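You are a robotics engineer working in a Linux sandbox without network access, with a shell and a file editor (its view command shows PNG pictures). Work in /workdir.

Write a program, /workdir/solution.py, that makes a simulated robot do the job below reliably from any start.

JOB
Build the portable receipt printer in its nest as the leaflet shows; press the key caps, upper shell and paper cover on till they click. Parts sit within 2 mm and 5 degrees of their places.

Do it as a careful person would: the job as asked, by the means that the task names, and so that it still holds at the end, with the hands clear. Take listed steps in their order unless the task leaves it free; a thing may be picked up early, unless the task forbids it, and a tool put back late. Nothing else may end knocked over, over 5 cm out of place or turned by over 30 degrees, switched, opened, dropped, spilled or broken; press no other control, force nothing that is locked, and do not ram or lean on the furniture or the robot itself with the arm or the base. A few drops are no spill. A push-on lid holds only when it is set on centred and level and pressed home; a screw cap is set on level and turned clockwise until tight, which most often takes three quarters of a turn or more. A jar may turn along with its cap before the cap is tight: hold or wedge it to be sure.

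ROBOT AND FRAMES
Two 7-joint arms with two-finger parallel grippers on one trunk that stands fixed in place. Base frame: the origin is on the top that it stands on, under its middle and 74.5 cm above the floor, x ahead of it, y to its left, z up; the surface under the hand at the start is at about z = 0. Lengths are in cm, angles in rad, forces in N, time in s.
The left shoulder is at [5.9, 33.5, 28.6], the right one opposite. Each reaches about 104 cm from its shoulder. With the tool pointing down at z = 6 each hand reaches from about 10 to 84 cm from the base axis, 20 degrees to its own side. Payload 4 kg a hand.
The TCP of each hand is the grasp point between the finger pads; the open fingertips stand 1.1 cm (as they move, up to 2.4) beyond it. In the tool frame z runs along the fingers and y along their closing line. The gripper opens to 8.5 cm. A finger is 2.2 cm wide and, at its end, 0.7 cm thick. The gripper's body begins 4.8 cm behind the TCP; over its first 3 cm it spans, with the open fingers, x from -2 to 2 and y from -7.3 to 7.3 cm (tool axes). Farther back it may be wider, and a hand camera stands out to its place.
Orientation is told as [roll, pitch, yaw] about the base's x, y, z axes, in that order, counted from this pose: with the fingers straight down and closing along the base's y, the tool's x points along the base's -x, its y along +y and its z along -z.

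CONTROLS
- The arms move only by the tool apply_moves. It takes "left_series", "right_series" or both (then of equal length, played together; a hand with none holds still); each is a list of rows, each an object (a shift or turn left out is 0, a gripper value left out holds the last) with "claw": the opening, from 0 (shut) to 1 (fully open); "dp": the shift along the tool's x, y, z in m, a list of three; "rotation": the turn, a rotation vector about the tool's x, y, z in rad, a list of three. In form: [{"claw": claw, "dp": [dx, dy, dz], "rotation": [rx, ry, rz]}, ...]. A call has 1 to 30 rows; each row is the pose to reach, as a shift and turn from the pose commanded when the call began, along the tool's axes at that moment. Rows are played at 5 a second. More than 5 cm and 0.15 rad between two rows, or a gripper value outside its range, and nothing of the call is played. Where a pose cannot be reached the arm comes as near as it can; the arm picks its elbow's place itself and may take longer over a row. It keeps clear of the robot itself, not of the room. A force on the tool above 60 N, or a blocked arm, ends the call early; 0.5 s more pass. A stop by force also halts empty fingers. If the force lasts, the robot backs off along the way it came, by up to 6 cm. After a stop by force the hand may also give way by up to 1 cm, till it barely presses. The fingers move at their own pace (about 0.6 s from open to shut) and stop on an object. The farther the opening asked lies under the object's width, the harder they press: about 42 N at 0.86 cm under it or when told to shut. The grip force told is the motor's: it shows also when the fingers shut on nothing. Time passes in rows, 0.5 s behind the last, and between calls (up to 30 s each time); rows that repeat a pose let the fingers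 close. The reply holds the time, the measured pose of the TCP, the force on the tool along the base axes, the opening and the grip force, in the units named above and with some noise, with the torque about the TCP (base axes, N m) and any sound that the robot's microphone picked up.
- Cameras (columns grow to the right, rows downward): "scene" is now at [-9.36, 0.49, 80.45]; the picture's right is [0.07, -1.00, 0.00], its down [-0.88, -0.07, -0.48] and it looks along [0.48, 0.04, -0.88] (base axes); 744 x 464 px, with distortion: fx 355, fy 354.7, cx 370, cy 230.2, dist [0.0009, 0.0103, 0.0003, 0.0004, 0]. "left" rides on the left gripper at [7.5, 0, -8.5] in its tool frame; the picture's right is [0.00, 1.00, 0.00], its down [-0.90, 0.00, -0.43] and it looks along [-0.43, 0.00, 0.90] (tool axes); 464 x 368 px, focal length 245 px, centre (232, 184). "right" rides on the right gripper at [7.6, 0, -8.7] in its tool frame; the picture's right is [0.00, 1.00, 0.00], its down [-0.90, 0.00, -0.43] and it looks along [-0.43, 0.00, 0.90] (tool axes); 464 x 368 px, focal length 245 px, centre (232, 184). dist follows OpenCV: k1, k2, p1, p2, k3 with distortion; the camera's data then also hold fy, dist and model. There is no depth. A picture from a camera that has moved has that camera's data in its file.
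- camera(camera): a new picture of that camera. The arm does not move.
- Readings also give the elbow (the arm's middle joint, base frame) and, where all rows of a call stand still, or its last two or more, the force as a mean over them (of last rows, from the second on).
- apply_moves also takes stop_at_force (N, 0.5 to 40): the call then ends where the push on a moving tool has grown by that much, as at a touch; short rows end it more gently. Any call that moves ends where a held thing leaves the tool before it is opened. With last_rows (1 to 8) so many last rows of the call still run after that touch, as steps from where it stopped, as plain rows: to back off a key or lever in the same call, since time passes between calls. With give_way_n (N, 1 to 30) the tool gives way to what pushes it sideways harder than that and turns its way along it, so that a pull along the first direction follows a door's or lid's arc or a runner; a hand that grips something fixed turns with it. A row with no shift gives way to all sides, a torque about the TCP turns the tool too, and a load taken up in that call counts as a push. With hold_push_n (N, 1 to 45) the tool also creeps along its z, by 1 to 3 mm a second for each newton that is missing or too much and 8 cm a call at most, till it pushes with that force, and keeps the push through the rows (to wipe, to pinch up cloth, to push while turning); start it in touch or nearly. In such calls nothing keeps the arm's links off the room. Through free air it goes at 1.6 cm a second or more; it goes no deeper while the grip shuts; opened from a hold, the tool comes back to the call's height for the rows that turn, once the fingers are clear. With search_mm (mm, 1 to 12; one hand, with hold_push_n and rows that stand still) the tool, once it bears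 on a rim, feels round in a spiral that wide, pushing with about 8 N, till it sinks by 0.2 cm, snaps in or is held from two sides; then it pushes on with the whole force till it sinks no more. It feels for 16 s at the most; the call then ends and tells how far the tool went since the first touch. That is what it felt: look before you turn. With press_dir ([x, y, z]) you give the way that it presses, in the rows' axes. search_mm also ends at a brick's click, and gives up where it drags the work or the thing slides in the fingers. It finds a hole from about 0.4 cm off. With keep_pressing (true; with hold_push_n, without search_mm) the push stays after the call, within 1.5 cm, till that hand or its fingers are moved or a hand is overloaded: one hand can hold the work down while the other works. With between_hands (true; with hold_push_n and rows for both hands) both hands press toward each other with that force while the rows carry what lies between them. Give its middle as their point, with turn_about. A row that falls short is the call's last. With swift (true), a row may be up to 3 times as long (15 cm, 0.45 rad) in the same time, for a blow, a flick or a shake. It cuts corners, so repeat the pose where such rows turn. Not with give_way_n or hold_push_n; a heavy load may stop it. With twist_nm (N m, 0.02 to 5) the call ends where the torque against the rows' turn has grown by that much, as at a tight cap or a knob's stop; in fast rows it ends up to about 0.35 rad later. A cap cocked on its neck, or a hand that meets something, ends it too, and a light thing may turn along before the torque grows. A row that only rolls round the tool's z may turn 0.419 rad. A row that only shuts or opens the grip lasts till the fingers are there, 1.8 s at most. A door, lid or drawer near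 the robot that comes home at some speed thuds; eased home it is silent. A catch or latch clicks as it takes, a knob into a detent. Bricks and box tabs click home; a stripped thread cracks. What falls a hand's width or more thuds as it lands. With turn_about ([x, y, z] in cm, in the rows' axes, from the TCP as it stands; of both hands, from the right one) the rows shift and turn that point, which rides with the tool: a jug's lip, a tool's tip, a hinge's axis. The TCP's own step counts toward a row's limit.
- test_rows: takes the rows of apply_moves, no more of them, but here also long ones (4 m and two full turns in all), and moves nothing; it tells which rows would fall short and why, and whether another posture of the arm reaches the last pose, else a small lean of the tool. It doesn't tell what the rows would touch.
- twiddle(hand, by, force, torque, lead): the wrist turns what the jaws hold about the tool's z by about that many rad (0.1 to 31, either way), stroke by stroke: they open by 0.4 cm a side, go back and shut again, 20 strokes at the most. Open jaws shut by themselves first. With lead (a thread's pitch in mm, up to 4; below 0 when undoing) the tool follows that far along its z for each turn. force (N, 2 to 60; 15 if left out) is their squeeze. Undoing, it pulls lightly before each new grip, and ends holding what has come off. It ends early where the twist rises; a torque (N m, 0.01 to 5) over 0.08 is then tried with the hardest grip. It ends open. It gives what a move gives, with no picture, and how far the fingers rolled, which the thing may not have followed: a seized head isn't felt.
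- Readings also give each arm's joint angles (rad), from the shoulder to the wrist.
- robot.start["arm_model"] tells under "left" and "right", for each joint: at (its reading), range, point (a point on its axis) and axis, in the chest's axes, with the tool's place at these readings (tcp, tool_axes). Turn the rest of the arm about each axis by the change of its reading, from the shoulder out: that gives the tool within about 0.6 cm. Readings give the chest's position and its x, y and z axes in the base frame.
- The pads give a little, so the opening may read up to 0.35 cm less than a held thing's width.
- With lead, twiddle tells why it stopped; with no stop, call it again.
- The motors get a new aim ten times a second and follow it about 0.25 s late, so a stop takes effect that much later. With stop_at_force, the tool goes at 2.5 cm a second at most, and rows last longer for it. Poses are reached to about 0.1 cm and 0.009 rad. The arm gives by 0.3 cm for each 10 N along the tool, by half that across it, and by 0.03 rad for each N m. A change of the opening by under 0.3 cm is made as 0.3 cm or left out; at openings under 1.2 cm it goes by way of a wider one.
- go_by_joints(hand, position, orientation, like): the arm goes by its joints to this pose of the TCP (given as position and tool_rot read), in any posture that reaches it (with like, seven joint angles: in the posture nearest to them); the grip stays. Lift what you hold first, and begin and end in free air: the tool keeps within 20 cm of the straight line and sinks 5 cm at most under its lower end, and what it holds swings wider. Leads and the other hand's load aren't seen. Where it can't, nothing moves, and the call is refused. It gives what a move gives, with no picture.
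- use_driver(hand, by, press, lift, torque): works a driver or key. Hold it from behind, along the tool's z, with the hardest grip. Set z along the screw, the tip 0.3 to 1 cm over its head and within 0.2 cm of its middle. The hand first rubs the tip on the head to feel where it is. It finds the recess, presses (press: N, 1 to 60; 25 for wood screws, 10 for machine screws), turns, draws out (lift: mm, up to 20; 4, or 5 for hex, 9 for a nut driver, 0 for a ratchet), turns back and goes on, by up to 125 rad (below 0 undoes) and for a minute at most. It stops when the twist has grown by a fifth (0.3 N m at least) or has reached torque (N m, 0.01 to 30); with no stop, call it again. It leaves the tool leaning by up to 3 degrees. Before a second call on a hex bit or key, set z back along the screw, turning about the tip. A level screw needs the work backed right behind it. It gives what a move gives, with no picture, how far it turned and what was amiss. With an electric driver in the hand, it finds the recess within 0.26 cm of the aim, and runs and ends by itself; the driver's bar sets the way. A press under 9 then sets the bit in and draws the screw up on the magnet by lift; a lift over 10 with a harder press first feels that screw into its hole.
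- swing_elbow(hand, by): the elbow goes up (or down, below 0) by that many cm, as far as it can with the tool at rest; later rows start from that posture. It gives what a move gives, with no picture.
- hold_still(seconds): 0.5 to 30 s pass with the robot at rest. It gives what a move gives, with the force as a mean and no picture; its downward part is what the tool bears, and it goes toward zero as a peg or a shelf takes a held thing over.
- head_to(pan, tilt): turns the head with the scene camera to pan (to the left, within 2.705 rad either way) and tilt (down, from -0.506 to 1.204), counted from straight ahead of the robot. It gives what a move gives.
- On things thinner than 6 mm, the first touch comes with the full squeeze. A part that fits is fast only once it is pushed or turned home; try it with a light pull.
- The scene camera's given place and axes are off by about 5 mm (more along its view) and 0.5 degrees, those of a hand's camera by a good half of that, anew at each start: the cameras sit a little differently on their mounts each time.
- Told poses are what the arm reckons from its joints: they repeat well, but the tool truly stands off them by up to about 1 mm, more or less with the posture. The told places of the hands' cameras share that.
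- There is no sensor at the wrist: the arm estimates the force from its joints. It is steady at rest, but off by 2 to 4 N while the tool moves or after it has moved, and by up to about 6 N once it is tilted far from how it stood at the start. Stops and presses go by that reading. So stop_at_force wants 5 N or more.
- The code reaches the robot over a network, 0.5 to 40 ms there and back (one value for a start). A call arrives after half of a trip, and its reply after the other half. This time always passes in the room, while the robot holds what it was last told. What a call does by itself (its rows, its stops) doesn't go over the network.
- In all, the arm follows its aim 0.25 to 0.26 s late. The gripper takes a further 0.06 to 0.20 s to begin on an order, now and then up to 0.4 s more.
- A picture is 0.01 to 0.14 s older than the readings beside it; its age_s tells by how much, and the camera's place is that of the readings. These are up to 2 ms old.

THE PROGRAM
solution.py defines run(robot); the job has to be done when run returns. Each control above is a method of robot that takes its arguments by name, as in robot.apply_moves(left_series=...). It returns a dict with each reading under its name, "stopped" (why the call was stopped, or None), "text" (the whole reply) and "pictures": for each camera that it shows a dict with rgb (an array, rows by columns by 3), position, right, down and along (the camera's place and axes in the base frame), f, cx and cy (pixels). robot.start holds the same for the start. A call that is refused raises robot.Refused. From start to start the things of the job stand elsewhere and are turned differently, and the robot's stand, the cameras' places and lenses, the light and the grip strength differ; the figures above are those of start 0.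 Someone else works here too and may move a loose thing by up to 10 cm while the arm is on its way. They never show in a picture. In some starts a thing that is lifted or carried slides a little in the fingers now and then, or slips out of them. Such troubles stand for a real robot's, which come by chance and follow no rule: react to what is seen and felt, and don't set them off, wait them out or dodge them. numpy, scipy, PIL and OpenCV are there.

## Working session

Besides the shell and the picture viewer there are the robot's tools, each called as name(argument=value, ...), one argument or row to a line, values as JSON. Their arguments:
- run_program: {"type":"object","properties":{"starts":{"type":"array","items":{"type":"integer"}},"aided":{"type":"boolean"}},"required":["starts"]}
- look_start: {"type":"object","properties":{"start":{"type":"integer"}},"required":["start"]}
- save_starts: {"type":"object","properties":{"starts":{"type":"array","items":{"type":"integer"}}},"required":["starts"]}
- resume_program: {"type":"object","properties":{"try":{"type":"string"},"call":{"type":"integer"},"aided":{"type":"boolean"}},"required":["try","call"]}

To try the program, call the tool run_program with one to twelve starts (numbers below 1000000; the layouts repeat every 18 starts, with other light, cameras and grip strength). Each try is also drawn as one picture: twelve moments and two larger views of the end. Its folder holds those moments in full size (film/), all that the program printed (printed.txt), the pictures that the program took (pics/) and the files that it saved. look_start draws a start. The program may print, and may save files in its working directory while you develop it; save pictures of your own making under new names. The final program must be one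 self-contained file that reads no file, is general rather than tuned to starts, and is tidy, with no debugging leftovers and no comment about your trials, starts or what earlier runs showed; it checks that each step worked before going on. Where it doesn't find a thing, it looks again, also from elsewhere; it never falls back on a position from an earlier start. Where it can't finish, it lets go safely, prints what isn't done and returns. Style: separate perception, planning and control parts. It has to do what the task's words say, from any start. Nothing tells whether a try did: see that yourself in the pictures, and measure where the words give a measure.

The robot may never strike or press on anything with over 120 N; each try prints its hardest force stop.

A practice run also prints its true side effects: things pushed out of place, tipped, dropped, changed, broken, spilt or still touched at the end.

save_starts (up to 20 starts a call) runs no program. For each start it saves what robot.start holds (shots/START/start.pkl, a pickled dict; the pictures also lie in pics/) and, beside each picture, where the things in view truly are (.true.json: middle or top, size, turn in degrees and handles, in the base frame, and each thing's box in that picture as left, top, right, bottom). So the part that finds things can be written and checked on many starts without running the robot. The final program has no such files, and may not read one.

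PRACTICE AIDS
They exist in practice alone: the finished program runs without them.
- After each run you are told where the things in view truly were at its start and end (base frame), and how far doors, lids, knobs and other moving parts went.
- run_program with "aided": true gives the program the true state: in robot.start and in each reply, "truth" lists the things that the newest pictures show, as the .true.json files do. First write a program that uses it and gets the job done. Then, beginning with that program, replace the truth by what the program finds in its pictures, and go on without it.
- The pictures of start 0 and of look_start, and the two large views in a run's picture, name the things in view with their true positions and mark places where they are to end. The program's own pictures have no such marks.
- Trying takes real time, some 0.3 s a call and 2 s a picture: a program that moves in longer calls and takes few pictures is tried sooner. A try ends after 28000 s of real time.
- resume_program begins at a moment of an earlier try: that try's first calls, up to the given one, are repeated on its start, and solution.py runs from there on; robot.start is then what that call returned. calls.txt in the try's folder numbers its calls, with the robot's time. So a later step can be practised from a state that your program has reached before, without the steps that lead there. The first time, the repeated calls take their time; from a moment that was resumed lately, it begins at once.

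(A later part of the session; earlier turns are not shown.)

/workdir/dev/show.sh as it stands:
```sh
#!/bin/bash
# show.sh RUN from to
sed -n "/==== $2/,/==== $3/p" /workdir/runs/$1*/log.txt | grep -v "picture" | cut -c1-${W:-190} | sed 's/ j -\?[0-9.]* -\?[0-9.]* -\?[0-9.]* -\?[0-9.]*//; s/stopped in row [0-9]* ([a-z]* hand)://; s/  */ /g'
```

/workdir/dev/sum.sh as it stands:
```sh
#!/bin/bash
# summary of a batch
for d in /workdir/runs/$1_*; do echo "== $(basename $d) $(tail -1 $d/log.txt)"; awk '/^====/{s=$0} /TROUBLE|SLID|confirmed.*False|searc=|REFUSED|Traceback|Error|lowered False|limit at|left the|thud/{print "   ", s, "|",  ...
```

```bash
cd /workdir; dev/sum.sh 022 7 | cut -c1-200
```

```text
== 022_start165 END seated 11 clock 534.8 pics 69 cpu 119
    ==== battery at call 91 |   [99] 189.3 r n5  [16.21, 26.37, 9.82] yaw 2.00 F [0.4, 0.1, -0.5] o 2.81 j 1.4 0.9 -0.1 -2.6 stopped in row 5 (right hand): the held thing left the tool 
    ==== battery at call 91 |    TROUBLE in take the battery slipped out of the fingers
    ==== printer module at call 117 |   [133] 255.6 l n2 hold_=8 press=[-0.0019999986666669333, -0.0, 0.9999980000006667] searc=3 [30.4, -3.85, 5.32] yaw -3.12 F [-2.4, -2.7, 6.8] o 7.07 j 1.1 0.7 0.1
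    ==== printer module at call 117 |       lowered False [ 0.1  -0.07 -0.28] [ 0.   0.4 -1.1]
    ==== printer module at call 117 |   [140] 281.1 l n2 hold_=8 press=[0.0029999955000020243, 0.0029999820000323994, 0.9999910000269999] searc=3 [30.54, -3.95, 5.33] yaw 3.13 F [-2.4, 3.2, 9.1] o 7.0
    ==== printer module at call 117 |       lowered False [ 0.24  0.04 -0.29] [0.4 0.4 0.8]
    ==== printer module at call 117 |    TROUBLE in insert the printer module does not go into its place
== 022_start167 END seated 1 clock 439.5 pics 49 cpu 160
    ==== jack at call 199 |    TROUBLE in approach no hand can get at the jack
    ==== jack at call 199 |    TROUBLE in approach no hand can get at the jack
    ==== jack at call 199 |    TROUBLE in approach no hand can get at the jack
    ==== jack at call 199 |    TROUBLE in approach no hand can get at the jack
    ==== jack at call 199 |    TROUBLE in approach no hand can get at the jack
    ==== jack at call 199 |    TROUBLE in approach no hand can get at the jack
    ==== jack at call 199 |    TROUBLE in approach no hand can get at the jack
== 022_start169 END seated 1 clock 839.9 pics 65 cpu 817
    ==== jack at call 55 |   [65] 289.8 l n17  [19.36, 10.37, 9.52] yaw 2.34 F [-0.8, -1.7, 2.4] o 0.44 j 1.1 0.3 0.1 -0.2 stopped in row 17 (left hand): the held thing left the tool 
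    ==== jack at call 55 |    TROUBLE in insert the jack slipped out of the fingers
    ==== jack at call 55 |    TROUBLE in next_part the jack is nowhere to be seen
    ==== jack at call 55 |    TROUBLE in approach no hand can get at the jack
    ==== jack at call 55 |    TROUBLE in approach no hand can get at the jack
    ==== jack at call 55 |    TROUBLE in approach no hand can get at the jack
    ==== jack at call 55 |    TROUBLE in approach no hand can get at the jack
== 022_start170 END seated 11 clock 494.9 pics 64 cpu 115
    ==== lower shell at call 54 |       SLID [0.11 0.02 0.4 ]
    ==== printer module at call 104 |   [114] 213.5 l n17  [25.5, 34.71, 10.1] yaw -2.35 F [-1.1, -1.1, -0.9] o 4.64 j -0.1 0.5 0.4 0.0 stopped in row 17 (left hand): the held thing left the tool 
    ==== printer module at call 104 |    TROUBLE in set_down the printer module slipped out of the fingers
    ==== cover at call 265 |   [279] 488.6 l n2 hold_=16 press=[0.003999989333341867, -0.004999939166912707, 0.999979500136708] searc=3 [26.46, 1.03, 6.57] yaw -3.14 F [-1.1, -0.5, 2.0] o 7.04 j 1.3 
== 022_start171 END seated 11 clock 431.5 pics 64 cpu 104
    ==== red cap at call 157 |       SLID [-0.05 -0.04  0.11]
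    ==== red cap at call 157 |   [174] 281.0 l n2 hold_=16 press=[0.12070495590320647, 0.001985375530940199, 0.9926864418860601] searc=3 [28.29, 8.33, 6.34] yaw 1.57 F [1.3, 2.0, 2.2] o 1.29 j 0.7 0.6
    ==== upper shell at call 211 |   [221] 342.7 l n28  [36.54, -3.67, 10.37] yaw -3.12 F [-0.2, -0.8, -0.2] o 5.4 j 0.9 0.6 0.0 -0.9 stopped in row 3 (left hand): the held thing left the tool 
    ==== upper shell at call 211 |    TROUBLE in insert the upper shell slipped out of the fingers
    ==== cover at call 260 |   [274] 424.9 l n2 hold_=16 press=[0.004999979166692708, -0.0, 0.9999875000260418] searc=3 [36.48, 11.1, 6.58] yaw -3.14 F [1.0, 0.7, 2.1] o 7.03 j 0.6 0.5 -0.0 -0.6 stop
== 022_start172 END seated 11 clock 395.5 pics 59 cpu 90
    ==== cover at call 224 |   [238] 389.5 l n2 hold_=16 press=[0.0019999986666669337, 0.0029999895000130256, 0.9999935000130415] searc=3 [36.49, 0.98, 7.06] yaw 1.57 F [-1.1, 0.1, 1.2] o 5.21 j 0.6 
== 022_start174 END seated 11 clock 647.9 pics 79 cpu 225
    ==== jack at call 151 |   [165] 403.9 l n2 hold_=8 press=[-0.002999995500002025, -0.0, 0.999995500003375] searc=3 [26.09, 1.16, 3.94] yaw 3.13 F [-1.9, -1.8, 1.2] o 1.31 j 1.2 0.6 0.3 -0.6 stopp
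    ==== red cap at call 215 |       SLID [-0.05  0.05 -0.13]
    ==== cover at call 311 |   [327] 641.4 r n2 hold_=16 press=[0.004999979166692708, -0.0, 0.9999875000260418] searc=3 [36.6, 1.04, 6.61] yaw 3.14 F [2.4, -1.2, 1.9] o 7.04 j 0.8 0.7 -0.0 -0.8 stopp
== 022_start175 END seated 11 clock 411.9 pics 60 cpu 98
    ==== red cap at call 143 |       SLID [-0.09 -0.04  0.2 ]
    ==== red cap at call 143 |   [158] 281.0 l n2 hold_=16 press=[0.11375323640157597, 1.0927780064361201e-20, 0.9935090342861341] searc=3 [28.34, -1.43, 6.41] yaw 1.57 F [-1.6, -0.7, 0.8] o 1.27 j 0.
    ==== cover at call 229 |   [243] 406.0 r n2 hold_=16 press=[2.168404344971009e-19, 0.0019999986666669333, 0.9999980000006667] searc=3 [36.47, -0.02, 6.98] yaw 1.57 F [-0.5, 0.3, 2.1] o 5.21 j 1.3
== 022_start176 END seated 11 clock 400.2 pics 63 cpu 97
    ==== green cap at call 165 |    TROUBLE in take the green cap has moved
    ==== cover at call 242 |   [258] 394.2 l n2 hold_=16 press=[0.0019999986666669333, -0.0019999946666709335, 0.9999960000053335] searc=3 [36.39, 1.06, 6.54] yaw -3.14 F [-0.8, -0.2, 1.3] o 7.04 j 0
== 022_start178 END seated 11 clock 442.8 pics 62 cpu 106
    ==== cover at call 240 |       SLID [-0.09 -0.   -0.09]
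    ==== cover at call 240 |   [254] 422.8 l n2 hold_=16 press=[0.053973759826109545, 0.0029956225693401205, 0.9985378608223403] searc=3 [36.67, -8.89, 6.89] yaw 3.13 F [1.4, -4.4, 8.7] o 7.06 j 1.0 
    ==== cover at call 240 |       lowered False [-0.06 -0.09 -0.39] [ 0.6 -2.8  1.2]
    ==== cover at call 240 |   [261] 436.9 l n2 hold_=16 press=[0.06295833376952303, 0.004990059989455449, 0.9980036811105792] searc=3 [36.44, -9.02, 6.58] yaw -3.13 F [0.0, 0.1, 0.8] o 7.06 j 1.1 0.
```

```bash
cd /workdir; W=190 dev/show.sh 022_start169 "jack" battery | grep -v "next_part\|^park" | head -75
```

```text
==== jack at call 55
approach jack 
 [57] 276.6 l n17 [36.04, -0.54, 8.96] yaw -1.88 F [-2.4, 0.6, 0.2] o 8.48 
 best jack q0.33 n16 [ 31.91 -13.01 0. ] vs truth [ -3.89 -12.01 -0.02] -38.7
 best jack q0.73 n15 [35.82 -0.98 -0. ] vs truth [ 0.02 0.02 -0.03] -0.2
 fit jack q0.79 n15 [ 0.12 -0.08 -0. ] [-0. -0. -0.5] vs truth [ 0.02 0.02 -0.03] -0.2 | guess [ 0.14 0.11 -0.03] 0.3
 fit red cap q0.80 n21 [-0.04 0.13 -0. ] [-0. -0. -0.] vs truth [ 0. 0. -0.01] 0.0 | guess [ 0.04 -0.13 -0.01] 0.0
take jack left cost 3.1 grip [-0.45 0. 0.55 1.57 1.3 ] open 3.1 tilt 0.00 final True
 [59] 280.8 l n4 [35.97, -0.53, 5.38] yaw -1.89 F [-0.4, -0.1, 3.1] o 3.12 
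 fit jack q0.79 n15 [ 0.01 -0.02 -0. ] [-0. -0. -0.6] vs truth [ 0.01 0.02 -0.03] -0.8 | guess [ 0.02 0.02 -0.03] -0.2
 [61] 282.5 l n5 stop_=8 [35.95, -0.58, 2.98] yaw -1.89 F [0.5, -1.2, 0.9] o 3.12 
 [62] 284.2 l n2 [35.96, -0.59, 2.97] yaw -1.89 F [0.4, -1.9, 1.7] o 1.32 
 [63] 285.8 l n5 [35.9, -0.58, 9.56] yaw -1.89 F [0.1, -1.0, -0.3] o 1.32 
insert jack left cost 3.1 grip [-0.45 0. 0.55 1.57 1.3 ] open 3.1 tilt 0.00 final True
 [65] 289.8 l n17 [19.36, 10.37, 9.52] yaw 2.34 F [-0.8, -1.7, 2.4] o 0.44 the held thing left the tool 
 TROUBLE in insert the jack slipped out of the fingers
free_hands 
find jack
view_of [19.09 10.66 0. ]
 [67] 293.6 l n15 [19.06, 10.66, 14.95] yaw 0.53 F [0.8, 0.8, 1.3] o 8.52 
 best jack q0.51 n9 [11.89 2.84 -0. ] vs truth [-8.81 -8.16 -1.43] 95.6 tilt 91
 best jack q0.19 n11 [19.35 10.69 0. ] vs truth [-1.35 -0.31 -1.42] -88.7 tilt 91
 fit red cap q0.77 n18 [-0.11 0.03 -0. ] [0. 0. 0.] vs truth [-0.07 -0.1 -0.01] 0.0 | guess [ 0.04 -0.13 -0.01] 0.0
view_of [19.09 10.66 0. ]
 [70] 300.7 l n17 [19.15, 10.65, 15.03] yaw 2.61 F [1.6, -0.1, 1.2] o 8.52 
 best jack q0.37 n5 [11.61 3.04 0. ] vs truth [-9.09 -7.96 -1.42] 95.8 tilt 91
 best jack q0.19 n12 [18.74 10.64 0. ] vs truth [-1.96 -0.36 -1.42] -92.5 tilt 91
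 fit display q0.83 n20 [-0.01 0.01 0. ] [0. 0. 0.3] vs truth [-0.02 0.01 0.02] 0.1 | guess [-0.01 0.01 0.02] -0.2
 fit cover q0.86 n24 [ 0.01 -0.02 0.01] [-0. -0. 0.1] vs truth [-0.03 -0.04 0. ] -0.1 | guess [-0.02 -0.02 -0.01] -0.2
view_of [36.29 -0.77 0. ]
 [73] 305.6 l n6 [36.34, -0.8, 14.98] yaw 2.62 F [-0.5, 1.6, 1.8] o 8.52 
 best jack q0.00 n0 [0. 0. 0.] 
 fit board q0.72 n137 [0.01 0.03 0. ] [-0. -0. -0.1] vs truth [-0.01 -0.03 0.04] 0.0 | guess [-0.02 -0. 0.04] 0.1
 fit red cap q0.84 n21 [-0.06 0.12 -0. ] [-0. -0. -0.] vs truth [-0.02 -0.01 -0.01] 0.0 | guess [ 0.04 -0.13 -0.01] 0.0
view_of [ 9.72 -1.54 0. ]
 [76] 311.1 r n9 [9.71, -1.51, 15.04] yaw 2.62 F [0.4, 1.4, 1.0] o 8.52 
 best jack q0.45 n5 [9.64 2.02 0. ] vs truth [-11.06 -8.98 -1.42] -82.2 tilt 91
 fit green cap q0.77 n18 [ 0.12 -0.02 0. ] [ 0. -0. -0.] vs truth [ 0.09 -0.05 -0.01] 0.0 | guess [-0.04 -0.03 -0.01] 0.0
 fit display q0.83 n20 [0.01 0.03 0. ] [ 0. -0. 0.6] vs truth [-0.02 0.04 0.02] 0.5 | guess [-0.01 0.01 0.02] -0.2
 fit roll q0.81 n22 [-0.01 0.02 -0. ] [ 0. 0. -0.1] vs truth [-0.05 0. 0. ] 0.2 | guess [-0.06 -0.02 0. ] 0.3
 fit cover q0.86 n24 [0.03 0.09 0.01] [-0. 0. 0.4] vs truth [0.06 0.02 0. ] 0.3 | guess [-0.02 -0.02 -0.01] -0.2
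 fit cradle q0.84 n27 [-0.15 -0.05 -0. ] [-0. 0. -0.4] vs truth [-0.02 -0.07 -0.06] 0.2 | guess [ 0.05 0.07 -0.05] 0.6
view_of [2.85 8.8 0. ]
 [79] 315.7 r n8 [2.8, 8.82, 15.0] yaw 3.14 F [0.0, 0.2, -0.7] o 8.52 
 best jack q0.33 n18 [-2.99 2.49 0. ] vs truth [-23.69 -8.51 -1.42] -39.6 tilt 91
 fit display q0.83 n20 [ 0.1 -0.04 0. ] [-0. 0. 0.7] vs truth [0.09 0.06 0.02] 0.5 | guess [-0.01 0.01 0.02] -0.2
 fit roll q0.82 n24 [0.01 0.12 0. ] [-0. 0. 0.] vs truth [0.03 0.06 0. ] 0.3 | guess [-0.06 -0.02 0. ] 0.3
view_of [-4.3 -4.95 0. ]
 [82] 348.9 l n11 [-2.36, -8.35, 15.0] yaw 2.10 F [-0.8, 0.8, 1.8] o 8.52 
 best jack q0.34 n16 [5.68 3.9 0. ] vs truth [-15.02 -7.1 -1.42] 158.8 tilt 91
 fit display q0.83 n20 [-0.01 -0.07 0. ] [ 0. -0. 0.1] vs truth [ 0.04 -0.04 0.02] -0.0 | guess [-0.01 0.01 0.02] -0.2
 fit upper shell q0.96 n104 [0.07 0.06 0.02] [ 0. -0. -0.5] vs truth [-0.01 0.09 0.01] 0.2 | guess [ 0.02 -0.01 -0.01] 0.7
 fit cradle q0.85 n22 [-0.08 0.01 -0.01] [-0. 0. -0.6] vs truth [-0.01 0.02 -0.06] -0.1 | guess [ 0.05 0.07 -0.05] 0.6
withdraw [19.09 10.66 0. ]
 [85] 358.7 l n30 [16.18, 67.47, 14.15] yaw -1.13 F [0.4, -0.6, 1.7] o 8.52 
 [86] 360.4 l n5 [-1.17, 64.15, 12.93] yaw -0.62 F [0.0, -0.2, 0.8] o 8.52 
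look_round 
 [87] head_to {'pan': 0.29480878975103625, 'tilt': 1.15}
overview 6s
 jack MISSING 2
view_of [39.53 -4.76 0. ]
 [90] 385.0 r n9 [36.59, 0.42, 14.99] yaw 2.10 F [-2.9, 1.6, -1.1] o 8.52 
 best jack q0.29 n8 [41.46 3.52 0. ] vs truth [20.76 -7.48 -1.42] -75.8 tilt 91
 fit board q0.73 n132 [-0.02 -0.08 0.01] [-0. 0. 0.5] vs truth [-0.07 0.07 0.05] 0.6 | guess [-0.02 -0. 0.04] 0.1
 fit red cap q0.79 n20 [-0.06 0.11 0. ] [-0. 0. 0.] vs truth [-0.02 -0.02 -0.01] 0.0 | guess [ 0.04 -0.13 -0.01] 0.0
 fit cover q0.82 n24 [ 0.07 -0.09 0. ] [0. 0. 0.7] vs truth [-0.04 -0.13 -0.01] 0.5 | guess [-0.02 -0.02 -0.01] -0.2
view_of [40.57 3.43 0. ]
 [93] 391.8 r n17 [40.57, 3.43, 15.03] yaw -2.09 F [-1.1, 0.2, -0.1] o 8.52 
 best jack q0.36 n9 [51.72 3.55 -0. ] vs truth [31.02 -7.45 -1.43] -105.4 tilt 91
 fit board q0.90 n132 [-0.01 -0.1 0.02] [ 0. -0. 0.5] vs truth [-0.09 0.06 0.06] 0.6 | guess [-0.02 -0. 0.04] 0.1
 fit red cap q0.80 n21 [-0.08 0.07 -0. ] [ 0. -0. -0.] vs truth [-0.04 -0.06 -0.01] 0.0 | guess [ 0.04 -0.13 -0.01] 0.0
view_of [23.22 6.49 0. ]
 [96] 396.3 r n5 [23.18, 6.52, 14.99] yaw -1.57 F [-2.3, 0.7, 1.1] o 8.52 
 best jack q0.53 n6 [11.34 3.25 0. ] vs truth [-9.36 -7.75 -1.42] -87.2 tilt 91
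 fit red cap q0.84 n21 [ 0.03 0.15 -0. ] [0. 0. 0.] vs truth [ 0.08 0.02 -0.01] 0.0 | guess [ 0.04 -0.13 -0.01] 0.0
```

```bash
cd /workdir; for f in runs/*/log.txt; do if grep -q "left the tool" $f; then echo "== $f"; grep -B12 "left the tool" $f | grep "^  \[.* n[0-9]" | tail -3 | cut -c1-75,100-200 | sed 's/  */ /g'; fi; done | head -70; grep -c SLID runs/01[6-9]*/log.txt runs/022*/log.txt | tr '\n' ' ' | sed 's/runs.//g; s/.log.txt//g'
```

```text
== runs/016_start127/log.txt
 [306] 477.9 r n9 stop_=6 [36.46, 10.99, 7.21] yaw 3.13 F [-0.1, -0.2, 2.10.6 stopped in row 7 (right hand): FORCE 
 [307] 479.2 r n4 [36.48, 10.98, 10.23] yaw 3.13 F [-0.2, -0.7, 0.6] o 6.
 [309] 483.1 r n9 [43.8, -21.82, 9.03] yaw 2.36 F [0.1, -1.1, 0.6] o 6.08ped in row 9 (right hand): the held thing left the tool 
== runs/016_start128/log.txt
 [255] 417.3 l n2 [5.86, -20.84, 2.05] yaw -0.94 F [0.3, -1.0, -1.0] o 7.
 [256] 419.2 l n6 [5.9, -20.83, 9.03] yaw -0.94 F [0.0, -1.0, -0.8] o 7.0
 [258] 421.0 l n10 [27.83, -10.63, 9.34] yaw -0.38 F [-0.3, 0.1, -0.5] o stopped in row 6 (left hand): the held thing left the tool 
== runs/016_start132/log.txt
 [99] 175.4 l n2 [44.24, 32.95, 4.04] yaw -0.72 F [-0.7, -1.3, 1.1] o 7.1
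 [100] 177.1 l n6 [44.14, 32.84, 10.61] yaw -0.72 F [-0.3, -0.9, -1.1] o 
 [102] 178.7 l n19 [43.82, 22.56, 10.61] yaw -1.46 F [-0.8, -1.1, -1.1] ostopped in row 6 (left hand): the held thing left the tool 
== runs/018_start147/log.txt
 [169] 283.2 l n2 [29.77, 19.95, 2.82] yaw -1.57 F [-0.8, -0.9, -0.5] o 1
 [170] 284.9 l n6 [29.76, 20.05, 9.44] yaw -1.57 F [-0.4, -0.7, -1.5] o 1
 [172] 286.8 l n8 [24.91, -3.73, 9.42] yaw -1.56 F [-0.1, 0.5, -0.5] o 0.opped in row 7 (left hand): the held thing left the tool 
== runs/018_start148/log.txt
 [291] 487.1 l n6 [13.94, -21.86, 10.91] yaw -1.01 F [-0.8, -0.5, -1.0] o 
 [293] 488.1 r n2 [-10.04, -60.69, 13.06] yaw 0.01 F [-0.6, 0.7, 1.9] o 8 
 [295] 489.6 l n9 [30.07, -9.67, 10.85] yaw -0.42 F [-0.6, 0.2, 0.3] o 4.opped in row 5 (left hand): the held thing left the tool 
== runs/018_start155/log.txt
 [230] 376.4 r n2 [43.24, -27.22, 2.08] yaw 0.86 F [-0.2, -1.2, -1.2] o 6
 [231] 377.9 r n5 [43.29, -27.27, 9.11] yaw 0.86 F [0.1, -2.1, -0.5] o 6.
 [233] 381.4 r n18 [39.98, 2.7, 9.45] yaw 2.64 F [2.1, 1.1, 0.4] o 6.12 jd in row 14 (right hand): the held thing left the tool 
== runs/022_start165/log.txt
 [97] 186.5 r n5 stop_=8 [16.27, 26.42, 3.34] yaw 2.00 F [0.5, -0.6, 0.9] .6 
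 [98] 187.8 r n2 [16.29, 26.43, 3.36] yaw 2.00 F [0.8, -0.9, 1.2] o 3.73 
 [99] 189.3 r n5 [16.21, 26.37, 9.82] yaw 2.00 F [0.4, 0.1, -0.5] o 2.81 ped in row 5 (right hand): the held thing left the tool 
== runs/022_start169/log.txt
 [62] 284.2 l n2 [35.96, -0.59, 2.97] yaw -1.89 F [0.4, -1.9, 1.7] o 1.32
 [63] 285.8 l n5 [35.9, -0.58, 9.56] yaw -1.89 F [0.1, -1.0, -0.3] o 1.32
 [65] 289.8 l n17 [19.36, 10.37, 9.52] yaw 2.34 F [-0.8, -1.7, 2.4] o 0.4pped in row 17 (left hand): the held thing left the tool 
== runs/022_start170/log.txt
 [111] 207.7 l n2 [7.03, 20.66, 3.52] yaw 1.79 F [-1.8, -0.4, 3.1] o 5.64
 [112] 209.4 l n6 [7.02, 20.66, 10.15] yaw 1.79 F [-0.5, -0.4, 0.5] o 5.6
 [114] 213.5 l n17 [25.5, 34.71, 10.1] yaw -2.35 F [-1.1, -1.1, -0.9] o 4topped in row 17 (left hand): the held thing left the tool 
== runs/022_start171/log.txt
 [218] 339.9 l n2 [35.7, -5.46, 3.84] yaw -2.76 F [-0.6, 1.0, 4.2] o 6.54
 [219] 341.6 l n6 [35.66, -5.34, 10.43] yaw -2.76 F [0.3, 0.0, -2.6] o 6.
 [221] 342.7 l n28 [36.54, -3.67, 10.37] yaw -3.12 F [-0.2, -0.8, -0.2] ostopped in row 3 (left hand): the held thing left the tool 
016_start126:0 016_start127:0 016_start128:0 016_start129:0 016_start130:0 016_start132:0 017_start126:0 018_start147:1 018_start148:0 018_start152:0 018_start153:0 018_start155:0 018_start156:0 018_start158:0 018_start161:0 022_start165:1 022_start167:0 022_start169:0 022_start170:1 022_start171:1 022_start172:0 022_start174:1 022_start175:1 022_start176:0 022_start178:1 
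```

```bash
cd /workdir; wc -l src/* dev/tail.py; cat dev/mk.sh; cat dev/cfg.py; cat src/a_head.py src/b_model.py
```

```text
    82 src/a_head.py
   189 src/b_model.py
   516 src/c_see.py
   384 src/d_plan.py
   183 src/e_control.py
   497 src/f_job.py
   129 dev/tail.py
  1980 total
#!/bin/bash
cd /workdir
if [ "$1" = final ]; then cat src/[a-f]_*.py > solution.py; else cat src/[a-f]_*.py dev/tail.py > solution.py; fi
python3 -m py_compile solution.py && wc -l solution.py
"""Builds the portable receipt printer in its nest, in the order of the leaflet.

Lengths are in cm, angles in rad, forces in N. A pose is a 4 x 4 matrix in the base frame.
The file has five parts: models of the things, perception, planning, control, and the job.
"""
from collections import namedtuple
from itertools import islice, product
from operator import itemgetter

import cv2
import numpy as np
from scipy.spatial.distance import cdist
from scipy.spatial.transform import Rotation

PI = np.pi
SIDES = ("left", "right")
FINGERS_DOWN = np.diag([-1.0, 1.0, -1.0, 1.0])
CORNERS = np.array(list(product((-1, 1), repeat=3)), float)
first = itemgetter(0)


class Trouble(Exception):
    """A step did not work."""


class Missing(Trouble):
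    """A part was not found, though it was looked for everywhere."""


def pose_at(x=0.0, y=0.0, z=0.0, yaw=0.0, pitch=0.0, roll=0.0):
    pose = np.eye(4)
    pose[:3, :3] = Rotation.from_euler("xyz", [roll, pitch, yaw]).as_matrix()
    pose[:3, 3] = x, y, z
    return pose


def shifted(pose, shift):
    out = pose.copy()
    out[:3, 3] += shift
    return out


def raised(pose, height):
    return shifted(pose, [0.0, 0.0, height])


def twisted(pose, twist):
    """The pose after a shift and a turn (a rotation vector) along its own axes."""
    step = np.eye(4)
    step[:3, :3] = Rotation.from_rotvec(twist[3:]).as_matrix()
    step[:3, 3] = twist[:3]
    return pose @ step


def inverse(pose):
    return np.linalg.inv(pose)


def twist_between(a, b):
    step = inverse(a) @ b
    return np.r_[step[:3, 3], Rotation.from_matrix(step[:3, :3]).as_rotvec()]


def placed(pose, points):
    return np.asarray(points, float) @ pose[:3, :3].T + pose[:3, 3]


def heading(pose):
    return np.arctan2(pose[1, 0], pose[0, 0])


def levelled(pose, height):
    return pose_at(*pose[:2, 3], height, heading(pose))


def wrapped(angle):
    return (angle + PI) % (2 * PI) - PI


def unit(v):
    return v / np.maximum(np.linalg.norm(v, axis=-1, keepdims=True), 1e-9)


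# ======================================================================== models of the things

# Colours are given as multiples of the bench top's colour in the same picture.
BENCH = (1.0, 1.0, 1.0)
BROWN = (1.07, 0.72, 0.48)
YELLOW = (1.58, 1.3, 0.46)
STEEL = (1.35, 1.3, 1.3)
WHITE = (1.58, 1.5, 1.45)
PAPER = (1.45, 1.38, 1.3)
GREY = (0.56, 0.55, 0.58)
BLACK = (0.34, 0.34, 0.36)
CHARCOAL = (0.44, 0.43, 0.46)
SHADE = (0.46, 0.39, 0.36)
ORANGE = (1.56, 0.8, 0.42)
BLUE = (0.52, 0.86, 1.27)
PCB = (0.46, 0.78, 0.52)
GREEN = (0.56, 1.14, 0.66)
RED = (1.42, 0.55, 0.52)
GLASS = (0.3, 0.38, 0.42)
SMOKE = (0.62, 0.63, 0.66)

# A solid is a box, or a cylinder along one of its axes. Its edges are traced in pictures if `traced`.
Solid = namedtuple("Solid", "centre half colour axis fillet traced")
# A grip: its place on the part, the fingertips' height, the closing line's direction and the width held. Seating the
# part with it has a `risk`, infinite where the fingers have no room; the part is let go `release` above its seat.
Grip = namedtuple("Grip", "x y tip direction width risk release")
NO_ROOM = np.inf
# Where a part goes: on which host, at which pose there, and how far above that it first meets its guides. It is
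# pushed on in the grip till it `clicks`, or afterwards at the point `press`.
Seat = namedtuple("Seat", "host pose lead clicks press", defaults=(False, None))


def box(x, y, hx, hy, z0, z1, colour, fillet=0.0, traced=True, axis=-1):
    return Solid((x, y, (z0 + z1) / 2), (hx, hy, (z1 - z0) / 2), colour, axis, fillet, traced)


def post(x, y, r, z0, z1, colour, traced=True):
    return box(x, y, r, r, z0, z1, colour, traced=traced, axis=2)


def mirrored(solids, axes=(0,)):
    for axis in axes:
        flip = np.where(np.arange(3) == axis, -1, 1)
        solids = solids + [s._replace(centre=tuple(flip * s.centre)) for s in solids]
    return solids


def tray(x, y, hx, hy, wall, z0, z1, colour, traced=True):
    return ([box(x + s * (hx - wall / 2), y, wall / 2, hy, z0, z1, colour, traced=traced) for s in (-1, 1)]
            + [box(x, y + s * (hy - wall / 2), hx, wall / 2, z0, z1, colour, traced=traced) for s in (-1, 1)])


class Shape:
    """A thing made of solids, in a frame whose origin lies under its middle."""

    def __init__(self, solids, fold=1, grips=(), seat=None, rests=(0.0,), lean=0.0, clear=False, sheens=(0.0,)):
        self.solids, self.grips, self.seat = solids, grips, seat
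        self.fold = fold        # how many turns about z look alike; 0 for a round thing
        self.rests = rests      # the heights at which it may lie
        self.lean = lean        # how far it leans about its x axis as it stands
        self.clear = clear
        self.sheens = sheens    # how much white light its surface may mirror
        self.centres = np.array([s.centre for s in solids], float)
        self.halves = np.array([s.half for s in solids], float)
        self.colours = np.array([s.colour for s in solids], float)
        self.round = np.array([[s.axis >= 0 and k != s.axis for k in range(3)] for s in solids])
        low, high = (self.centres - self.halves).min(0), (self.centres + self.halves).max(0)
        self.middle, self.half, self.top = (low + high) / 2, (high - low) / 2, high[2]
        self.corners = self.middle + CORNERS * self.half
        self.radius = float(np.hypot(*self.half[:2]))
        self.turns = [pose_at(yaw=2 * PI * k / (fold or 16)) for k in range(fold or 16)]

    def lying(self, x, y, yaw, z=None):
        return pose_at(x, y, self.rests[0] if z is None else z, yaw, roll=self.lean)


def across(width, tip, direction, risk=0.0, slides=(0.0,), x=0.0, y=0.0, release=0.0):
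    """Grips across a part, set off sideways by each of the slides."""
    return [Grip(x - s * np.sin(direction), y + s * np.cos(direction), tip, direction, width, risk, release) for s in slides]


def key_cap(colour, x):
    return Shape([post(0, 0, 0.64, 0, 1.18, colour)], fold=0,
                 grips=across(1.3, 0.45, 0) + across(1.3, 0.3, 0, NO_ROOM, slides=(0.6, -0.6)),
                 seat=Seat("board", pose_at(x, -1.5, 0.57), 0.55, clicks=True))


def parts_bin(colour):
    return Shape([box(0, 0, 8.0, 5.75, 0, 0.4, tuple(0.7 * c for c in colour), traced=False)]
                 + tray(0, 0, 8.5, 6.25, 0.6, 0, 7.5, colour), fold=2)


SHAPES = {
    "leaflet": Shape(
        [box(0, 14.85, 21, 14.85, 0, 0.3, PAPER), box(0, 27.6, 18.5, 0.9, 0.3, 0.31, (0.8, 0.72, 0.7), traced=False)]
        + [box(x, y, 2.2, 2.2, 0.3, 0.31, (1.0, 0.8, 0.7), traced=False)
           for x, y in [*product((-15, -5, 5, 15), (21, 12.8)), (-15, 4), (-2.5, 4.8), (12.5, 4.6)]], lean=1.1),
    "yellow bin": parts_bin((1.35, 1.0, 0.25)),
    "black bin": parts_bin((0.36, 0.34, 0.36)),
    "nest": Shape(
        [box(0, 0, 6.24, 8.83, 0, 0.81, BROWN, fillet=0.12), box(0, -8.19, 1.81, 0.41, 0.81, 0.82, YELLOW)]
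        + mirrored([box(4.98, 6.7, 0.27, 1.6, 0.8, 1.7, BROWN, traced=False), box(3.6, 8.1, 1.0, 0.27, 0.8, 1.7, BROWN, traced=False),
                    box(4.6, 6.7, 0.12, 1.6, 0.8, 1.4, BROWN, traced=False), box(3.6, 7.7, 1.0, 0.12, 0.8, 1.4, BROWN, traced=False),
                    post(5.5, 2.5, 0.38, 0.8, 1.13, STEEL)], (0, 1))),
    "upper shell": Shape(
        [box(0, 0, 4.4, 7.5, 0, 1.95, ORANGE, fillet=0.08), box(0, -1.0, 1.79, 1.08, 1.95, 1.96, SHADE),
         box(0, 4.64, 3.02, 2.11, 1.95, 1.96, SHADE, traced=False), box(0, 1.7, 3.1, 0.21, 1.95, 2.14, BENCH)]
        + mirrored([post(2.2, -3.6, 0.71, 1.95, 1.96, SHADE)]) + tray(0, 4.64, 3.24, 2.33, 0.22, 1.95, 2.58, ORANGE),
        grips=across(6.48, 1.88, 0, y=3.5) + across(4.66, 2.05, PI / 2, 3.0, y=4.64),
        seat=Seat("lower shell", pose_at(z=1.8), 1.7, press=(0, 0.75, 1.95))),
    "lower shell": Shape(
        [box(0, 0, 4.3, 7.4, 0, 0.24, GREY, traced=False)] + tray(0, 0, 4.39, 7.49, 0.25, 0, 1.79, GREY)
        + mirrored([post(3.0, -4.65, 0.3, 0.24, 2.28, GREY), post(3.0, 0.45, 0.3, 0.24, 2.28, GREY),
                    box(2.55, -4.23, 0.95, 0.11, 0.24, 1.04, GREY), box(2.55, -0.17, 0.95, 0.11, 0.24, 1.04, GREY),
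                    box(3.55, -0.75, 0.11, 0.66, 0.24, 1.04, GREY), box(3.55, -3.65, 0.11, 0.66, 0.24, 1.04, GREY),
                    box(2.51, 1.17, 1.11, 0.13, 0.24, 1.9, GREY), box(3.92, 4.3, 0.24, 1.2, 0.24, 1.3, GREY, traced=False),
                    box(0.86, -5.97, 0.11, 1.27, 0.24, 0.73, GREY)])
        + [box(0, -4.79, 0.94, 0.11, 0.24, 0.68, GREY), box(0, -7.25, 0.4, 0.02, 0.42, 1.22, BENCH, axis=1, traced=False)],
        grips=(across(0.24, 1.12, 0, x=4.28, y=-2.1) + across(0.24, 1.12, 0, x=-4.28, y=-2.1)
               + across(0.24, 0.7, PI / 2, y=7.38)),
        seat=Seat("nest", pose_at(z=0.8), 1.0)),
    "board": Shape(
        [box(0, 0, 3.8, 3.0, 0, 0.15, PCB), post(0, -1.6, 0.68, 0.15, 1.06, BLACK), post(2.2, -1.5, 0.72, 0.15, 0.18, RED)]
        + tray(0, 1.1, 1.99, 1.26, 0.19, 0.15, 0.62, PAPER)
        + mirrored([box(2.85, 0.86, 0.46, 0.46, 0.15, 0.23, BLACK), box(2.2, -1.5, 0.4, 0.4, 0.15, 0.49, STEEL),
                    post(2.2, -1.5, 0.16, 0.49, 1.05, BENCH, traced=False)]),
        rests=(1.4, 0.0), sheens=(0.0, 0.33),
        grips=across(7.6, -0.35, 0, slides=(0, 1.2, -1.2)) + across(3.94, 0.33, 0, y=1.1) + across(6.0, -0.35, PI / 2, NO_ROOM),
        seat=Seat("lower shell", pose_at(0, -2.1, 2.25), 0.6)),
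    "battery": Shape(
        [box(0, 0, 3.32, 1.82, 0, 1.88, BLUE, fillet=0.5), box(0, 0, 2.02, 1.02, 1.88, 1.89, WHITE)], fold=2,
        grips=across(3.7, 1.15, PI / 2, slides=(0, 0.4, -0.4)) + across(6.7, 0.8, 0, NO_ROOM),
        seat=Seat("lower shell", pose_at(0, -2.18, 0.24), 0.85)),
    "roll": Shape(
        [box(0, 0, 2.85, 1.5, 0, 3.0, WHITE, axis=0)], fold=2, rests=(0.0, 0.8),
        grips=across(5.7, 2.3, 0, release=1.55) + across(3.0, 1.0, PI / 2, 6.0, slides=(0, 1.2, -1.2), release=2.85),
        seat=Seat("upper shell", pose_at(0, 4.92, -1.2), 3.85)),
    "printer module": Shape(
        [box(0, 0, 3.05, 2.6, 0, 0.9, (0.24, 0.24, 0.27), traced=False), box(0, -2.6, 3.05, 0.1, 0, 2.6, BLACK),
         box(0, 2.05, 3.05, 0.7, 0, 2.9, BLACK, traced=False), box(0, 2.48, 2.77, 0.26, 2.95, 3.12, STEEL),
         box(0, 2.48, 2.0, 0.26, 3.12, 3.13, YELLOW), box(0, 1.97, 2.62, 0.17, 2.9, 2.95, GREY, traced=False)]
        + mirrored([box(3.19, 0.03, 0.11, 2.73, 0, 3.05, CHARCOAL), box(2.99, 1.97, 0.13, 0.7, 2.95, 3.09, STEEL),
                    box(3.4, 0, 0.15, 2.4, 0.8, 2.3, BLACK, traced=False)]),
        grips=across(7.1, 2.35, 0, slides=(0.6, 0)) + across(5.5, 1.75, PI / 2, 6.0),
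        seat=Seat("lower shell", pose_at(0, 4.24, 0.24, PI), 1.75)),
    "cradle": Shape([box(0, 0, 2.5, 2.0, 0, 0.58, BROWN)] + mirrored([box(0, 1.0, 2.0, 0.2, 0.6, 1.1, BROWN, traced=False)], (1,)),
                    fold=2),
    "cover": Shape(
        [box(0, 0, 3.51, 2.61, 0, 1.17, SMOKE, fillet=0.06)], fold=2, clear=True,
        grips=across(7.0, 0.4, 0) + across(5.2, 0.4, PI / 2, slides=(0, 1, -1)),
        seat=Seat("upper shell", pose_at(0, 4.64, 1.95), 0.7, clicks=True)),
    "red cap": key_cap(RED, 2.2),
    "green cap": key_cap(GREEN, -2.2),
    "display": Shape(
        [box(0, 0, 1.7, 1.0, 0, 1.23, STEEL), box(0, 0, 1.52, 0.82, 1.23, 1.24, GLASS)], fold=2, sheens=(0.0, 0.3, 1.7),
        grips=across(3.4, 0.6, 0) + across(2.0, 0.3, PI / 2, NO_ROOM, slides=(0, 0.8, -0.8)),
        seat=Seat("board", pose_at(0, 1.1, 0.16), 0.55)),
    "jack": Shape(
        [box(-0.17, 0, 0.94, 0.64, 0, 1.09, CHARCOAL, fillet=0.06), box(-0.7, 0, 0.12, 0.67, 0, 1.12, STEEL),
         box(0.18, 0, 0.22, 0.12, 1.09, 1.15, STEEL), box(0.94, 0, 0.17, 0.3, 0.28, 0.88, STEEL, axis=0, traced=False)],
        sheens=(0.0, 0.3, 1.7), grips=across(1.3, 0.55, PI / 2, x=-0.45) + across(2.2, 0.3, 0, NO_ROOM),
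        seat=Seat("lower shell", pose_at(0, -6.02, 0.24, -PI / 2), 0.55)),
    "board rest": Shape([box(0, 0, 3.0, 2.2, 0, 1.4, BROWN, traced=False)], fold=2),
}
WALL = Shape([box(0, 69.5, 300, 50, -75, 200, BENCH)])      # in a level frame at the leaflet's lower edge
TALL = ("leaflet", "yellow bin", "black bin")
STEPS = ("lower shell", "jack", "battery", "printer module", "board", "red cap", "green cap", "display",
         "upper shell", "roll", "cover")

FULL_OPENING = 8.5


def fingertip(opening):
    """How far the fingertips stand beyond the TCP."""
    return float(np.interp(opening, [0, 2.1, 4.3, 5.5, 6.8, 7.6, 8.5], [2.39, 2.4, 2.21, 2.01, 1.72, 1.46, 1.1]))


def hand_boxes(opening, whole=True):
    """Centres and half sizes of boxes round the fingers and, for the whole hand, its body and cameras; in the tool frame."""
    w, t = opening / 2, fingertip(opening)
    finger = [(-1.1, 1.1, w, w + 0.72, t - 3.8, t), (-1.1, 1.1, w + 0.7, w + 1.28, t - 3.8, t - 0.55),
              (-1.9, 1.9, w - 0.1, w + 3.1, t - 6.0, t - 3.6), (-2.0, 2.0, 0.0, 6.4 + 0.22 * w, -9.2, -4.8)]
    spans = finger + [(a, b, -d, -c, e, f) for a, b, c, d, e, f in finger]
    if whole:
        spans += [(-5.8, 3.8, -2.2, 2.2, -12.2, -8.2), (3.8, 10.5, -2.3, 2.3, -13.0, -8.0), (3.8, 8.8, -4.6, 4.6, -17.6, -13.2)]
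    spans = np.array(spans).reshape(-1, 3, 2)
    return spans.mean(2), (spans[..., 1] - spans[..., 0]) / 2
```

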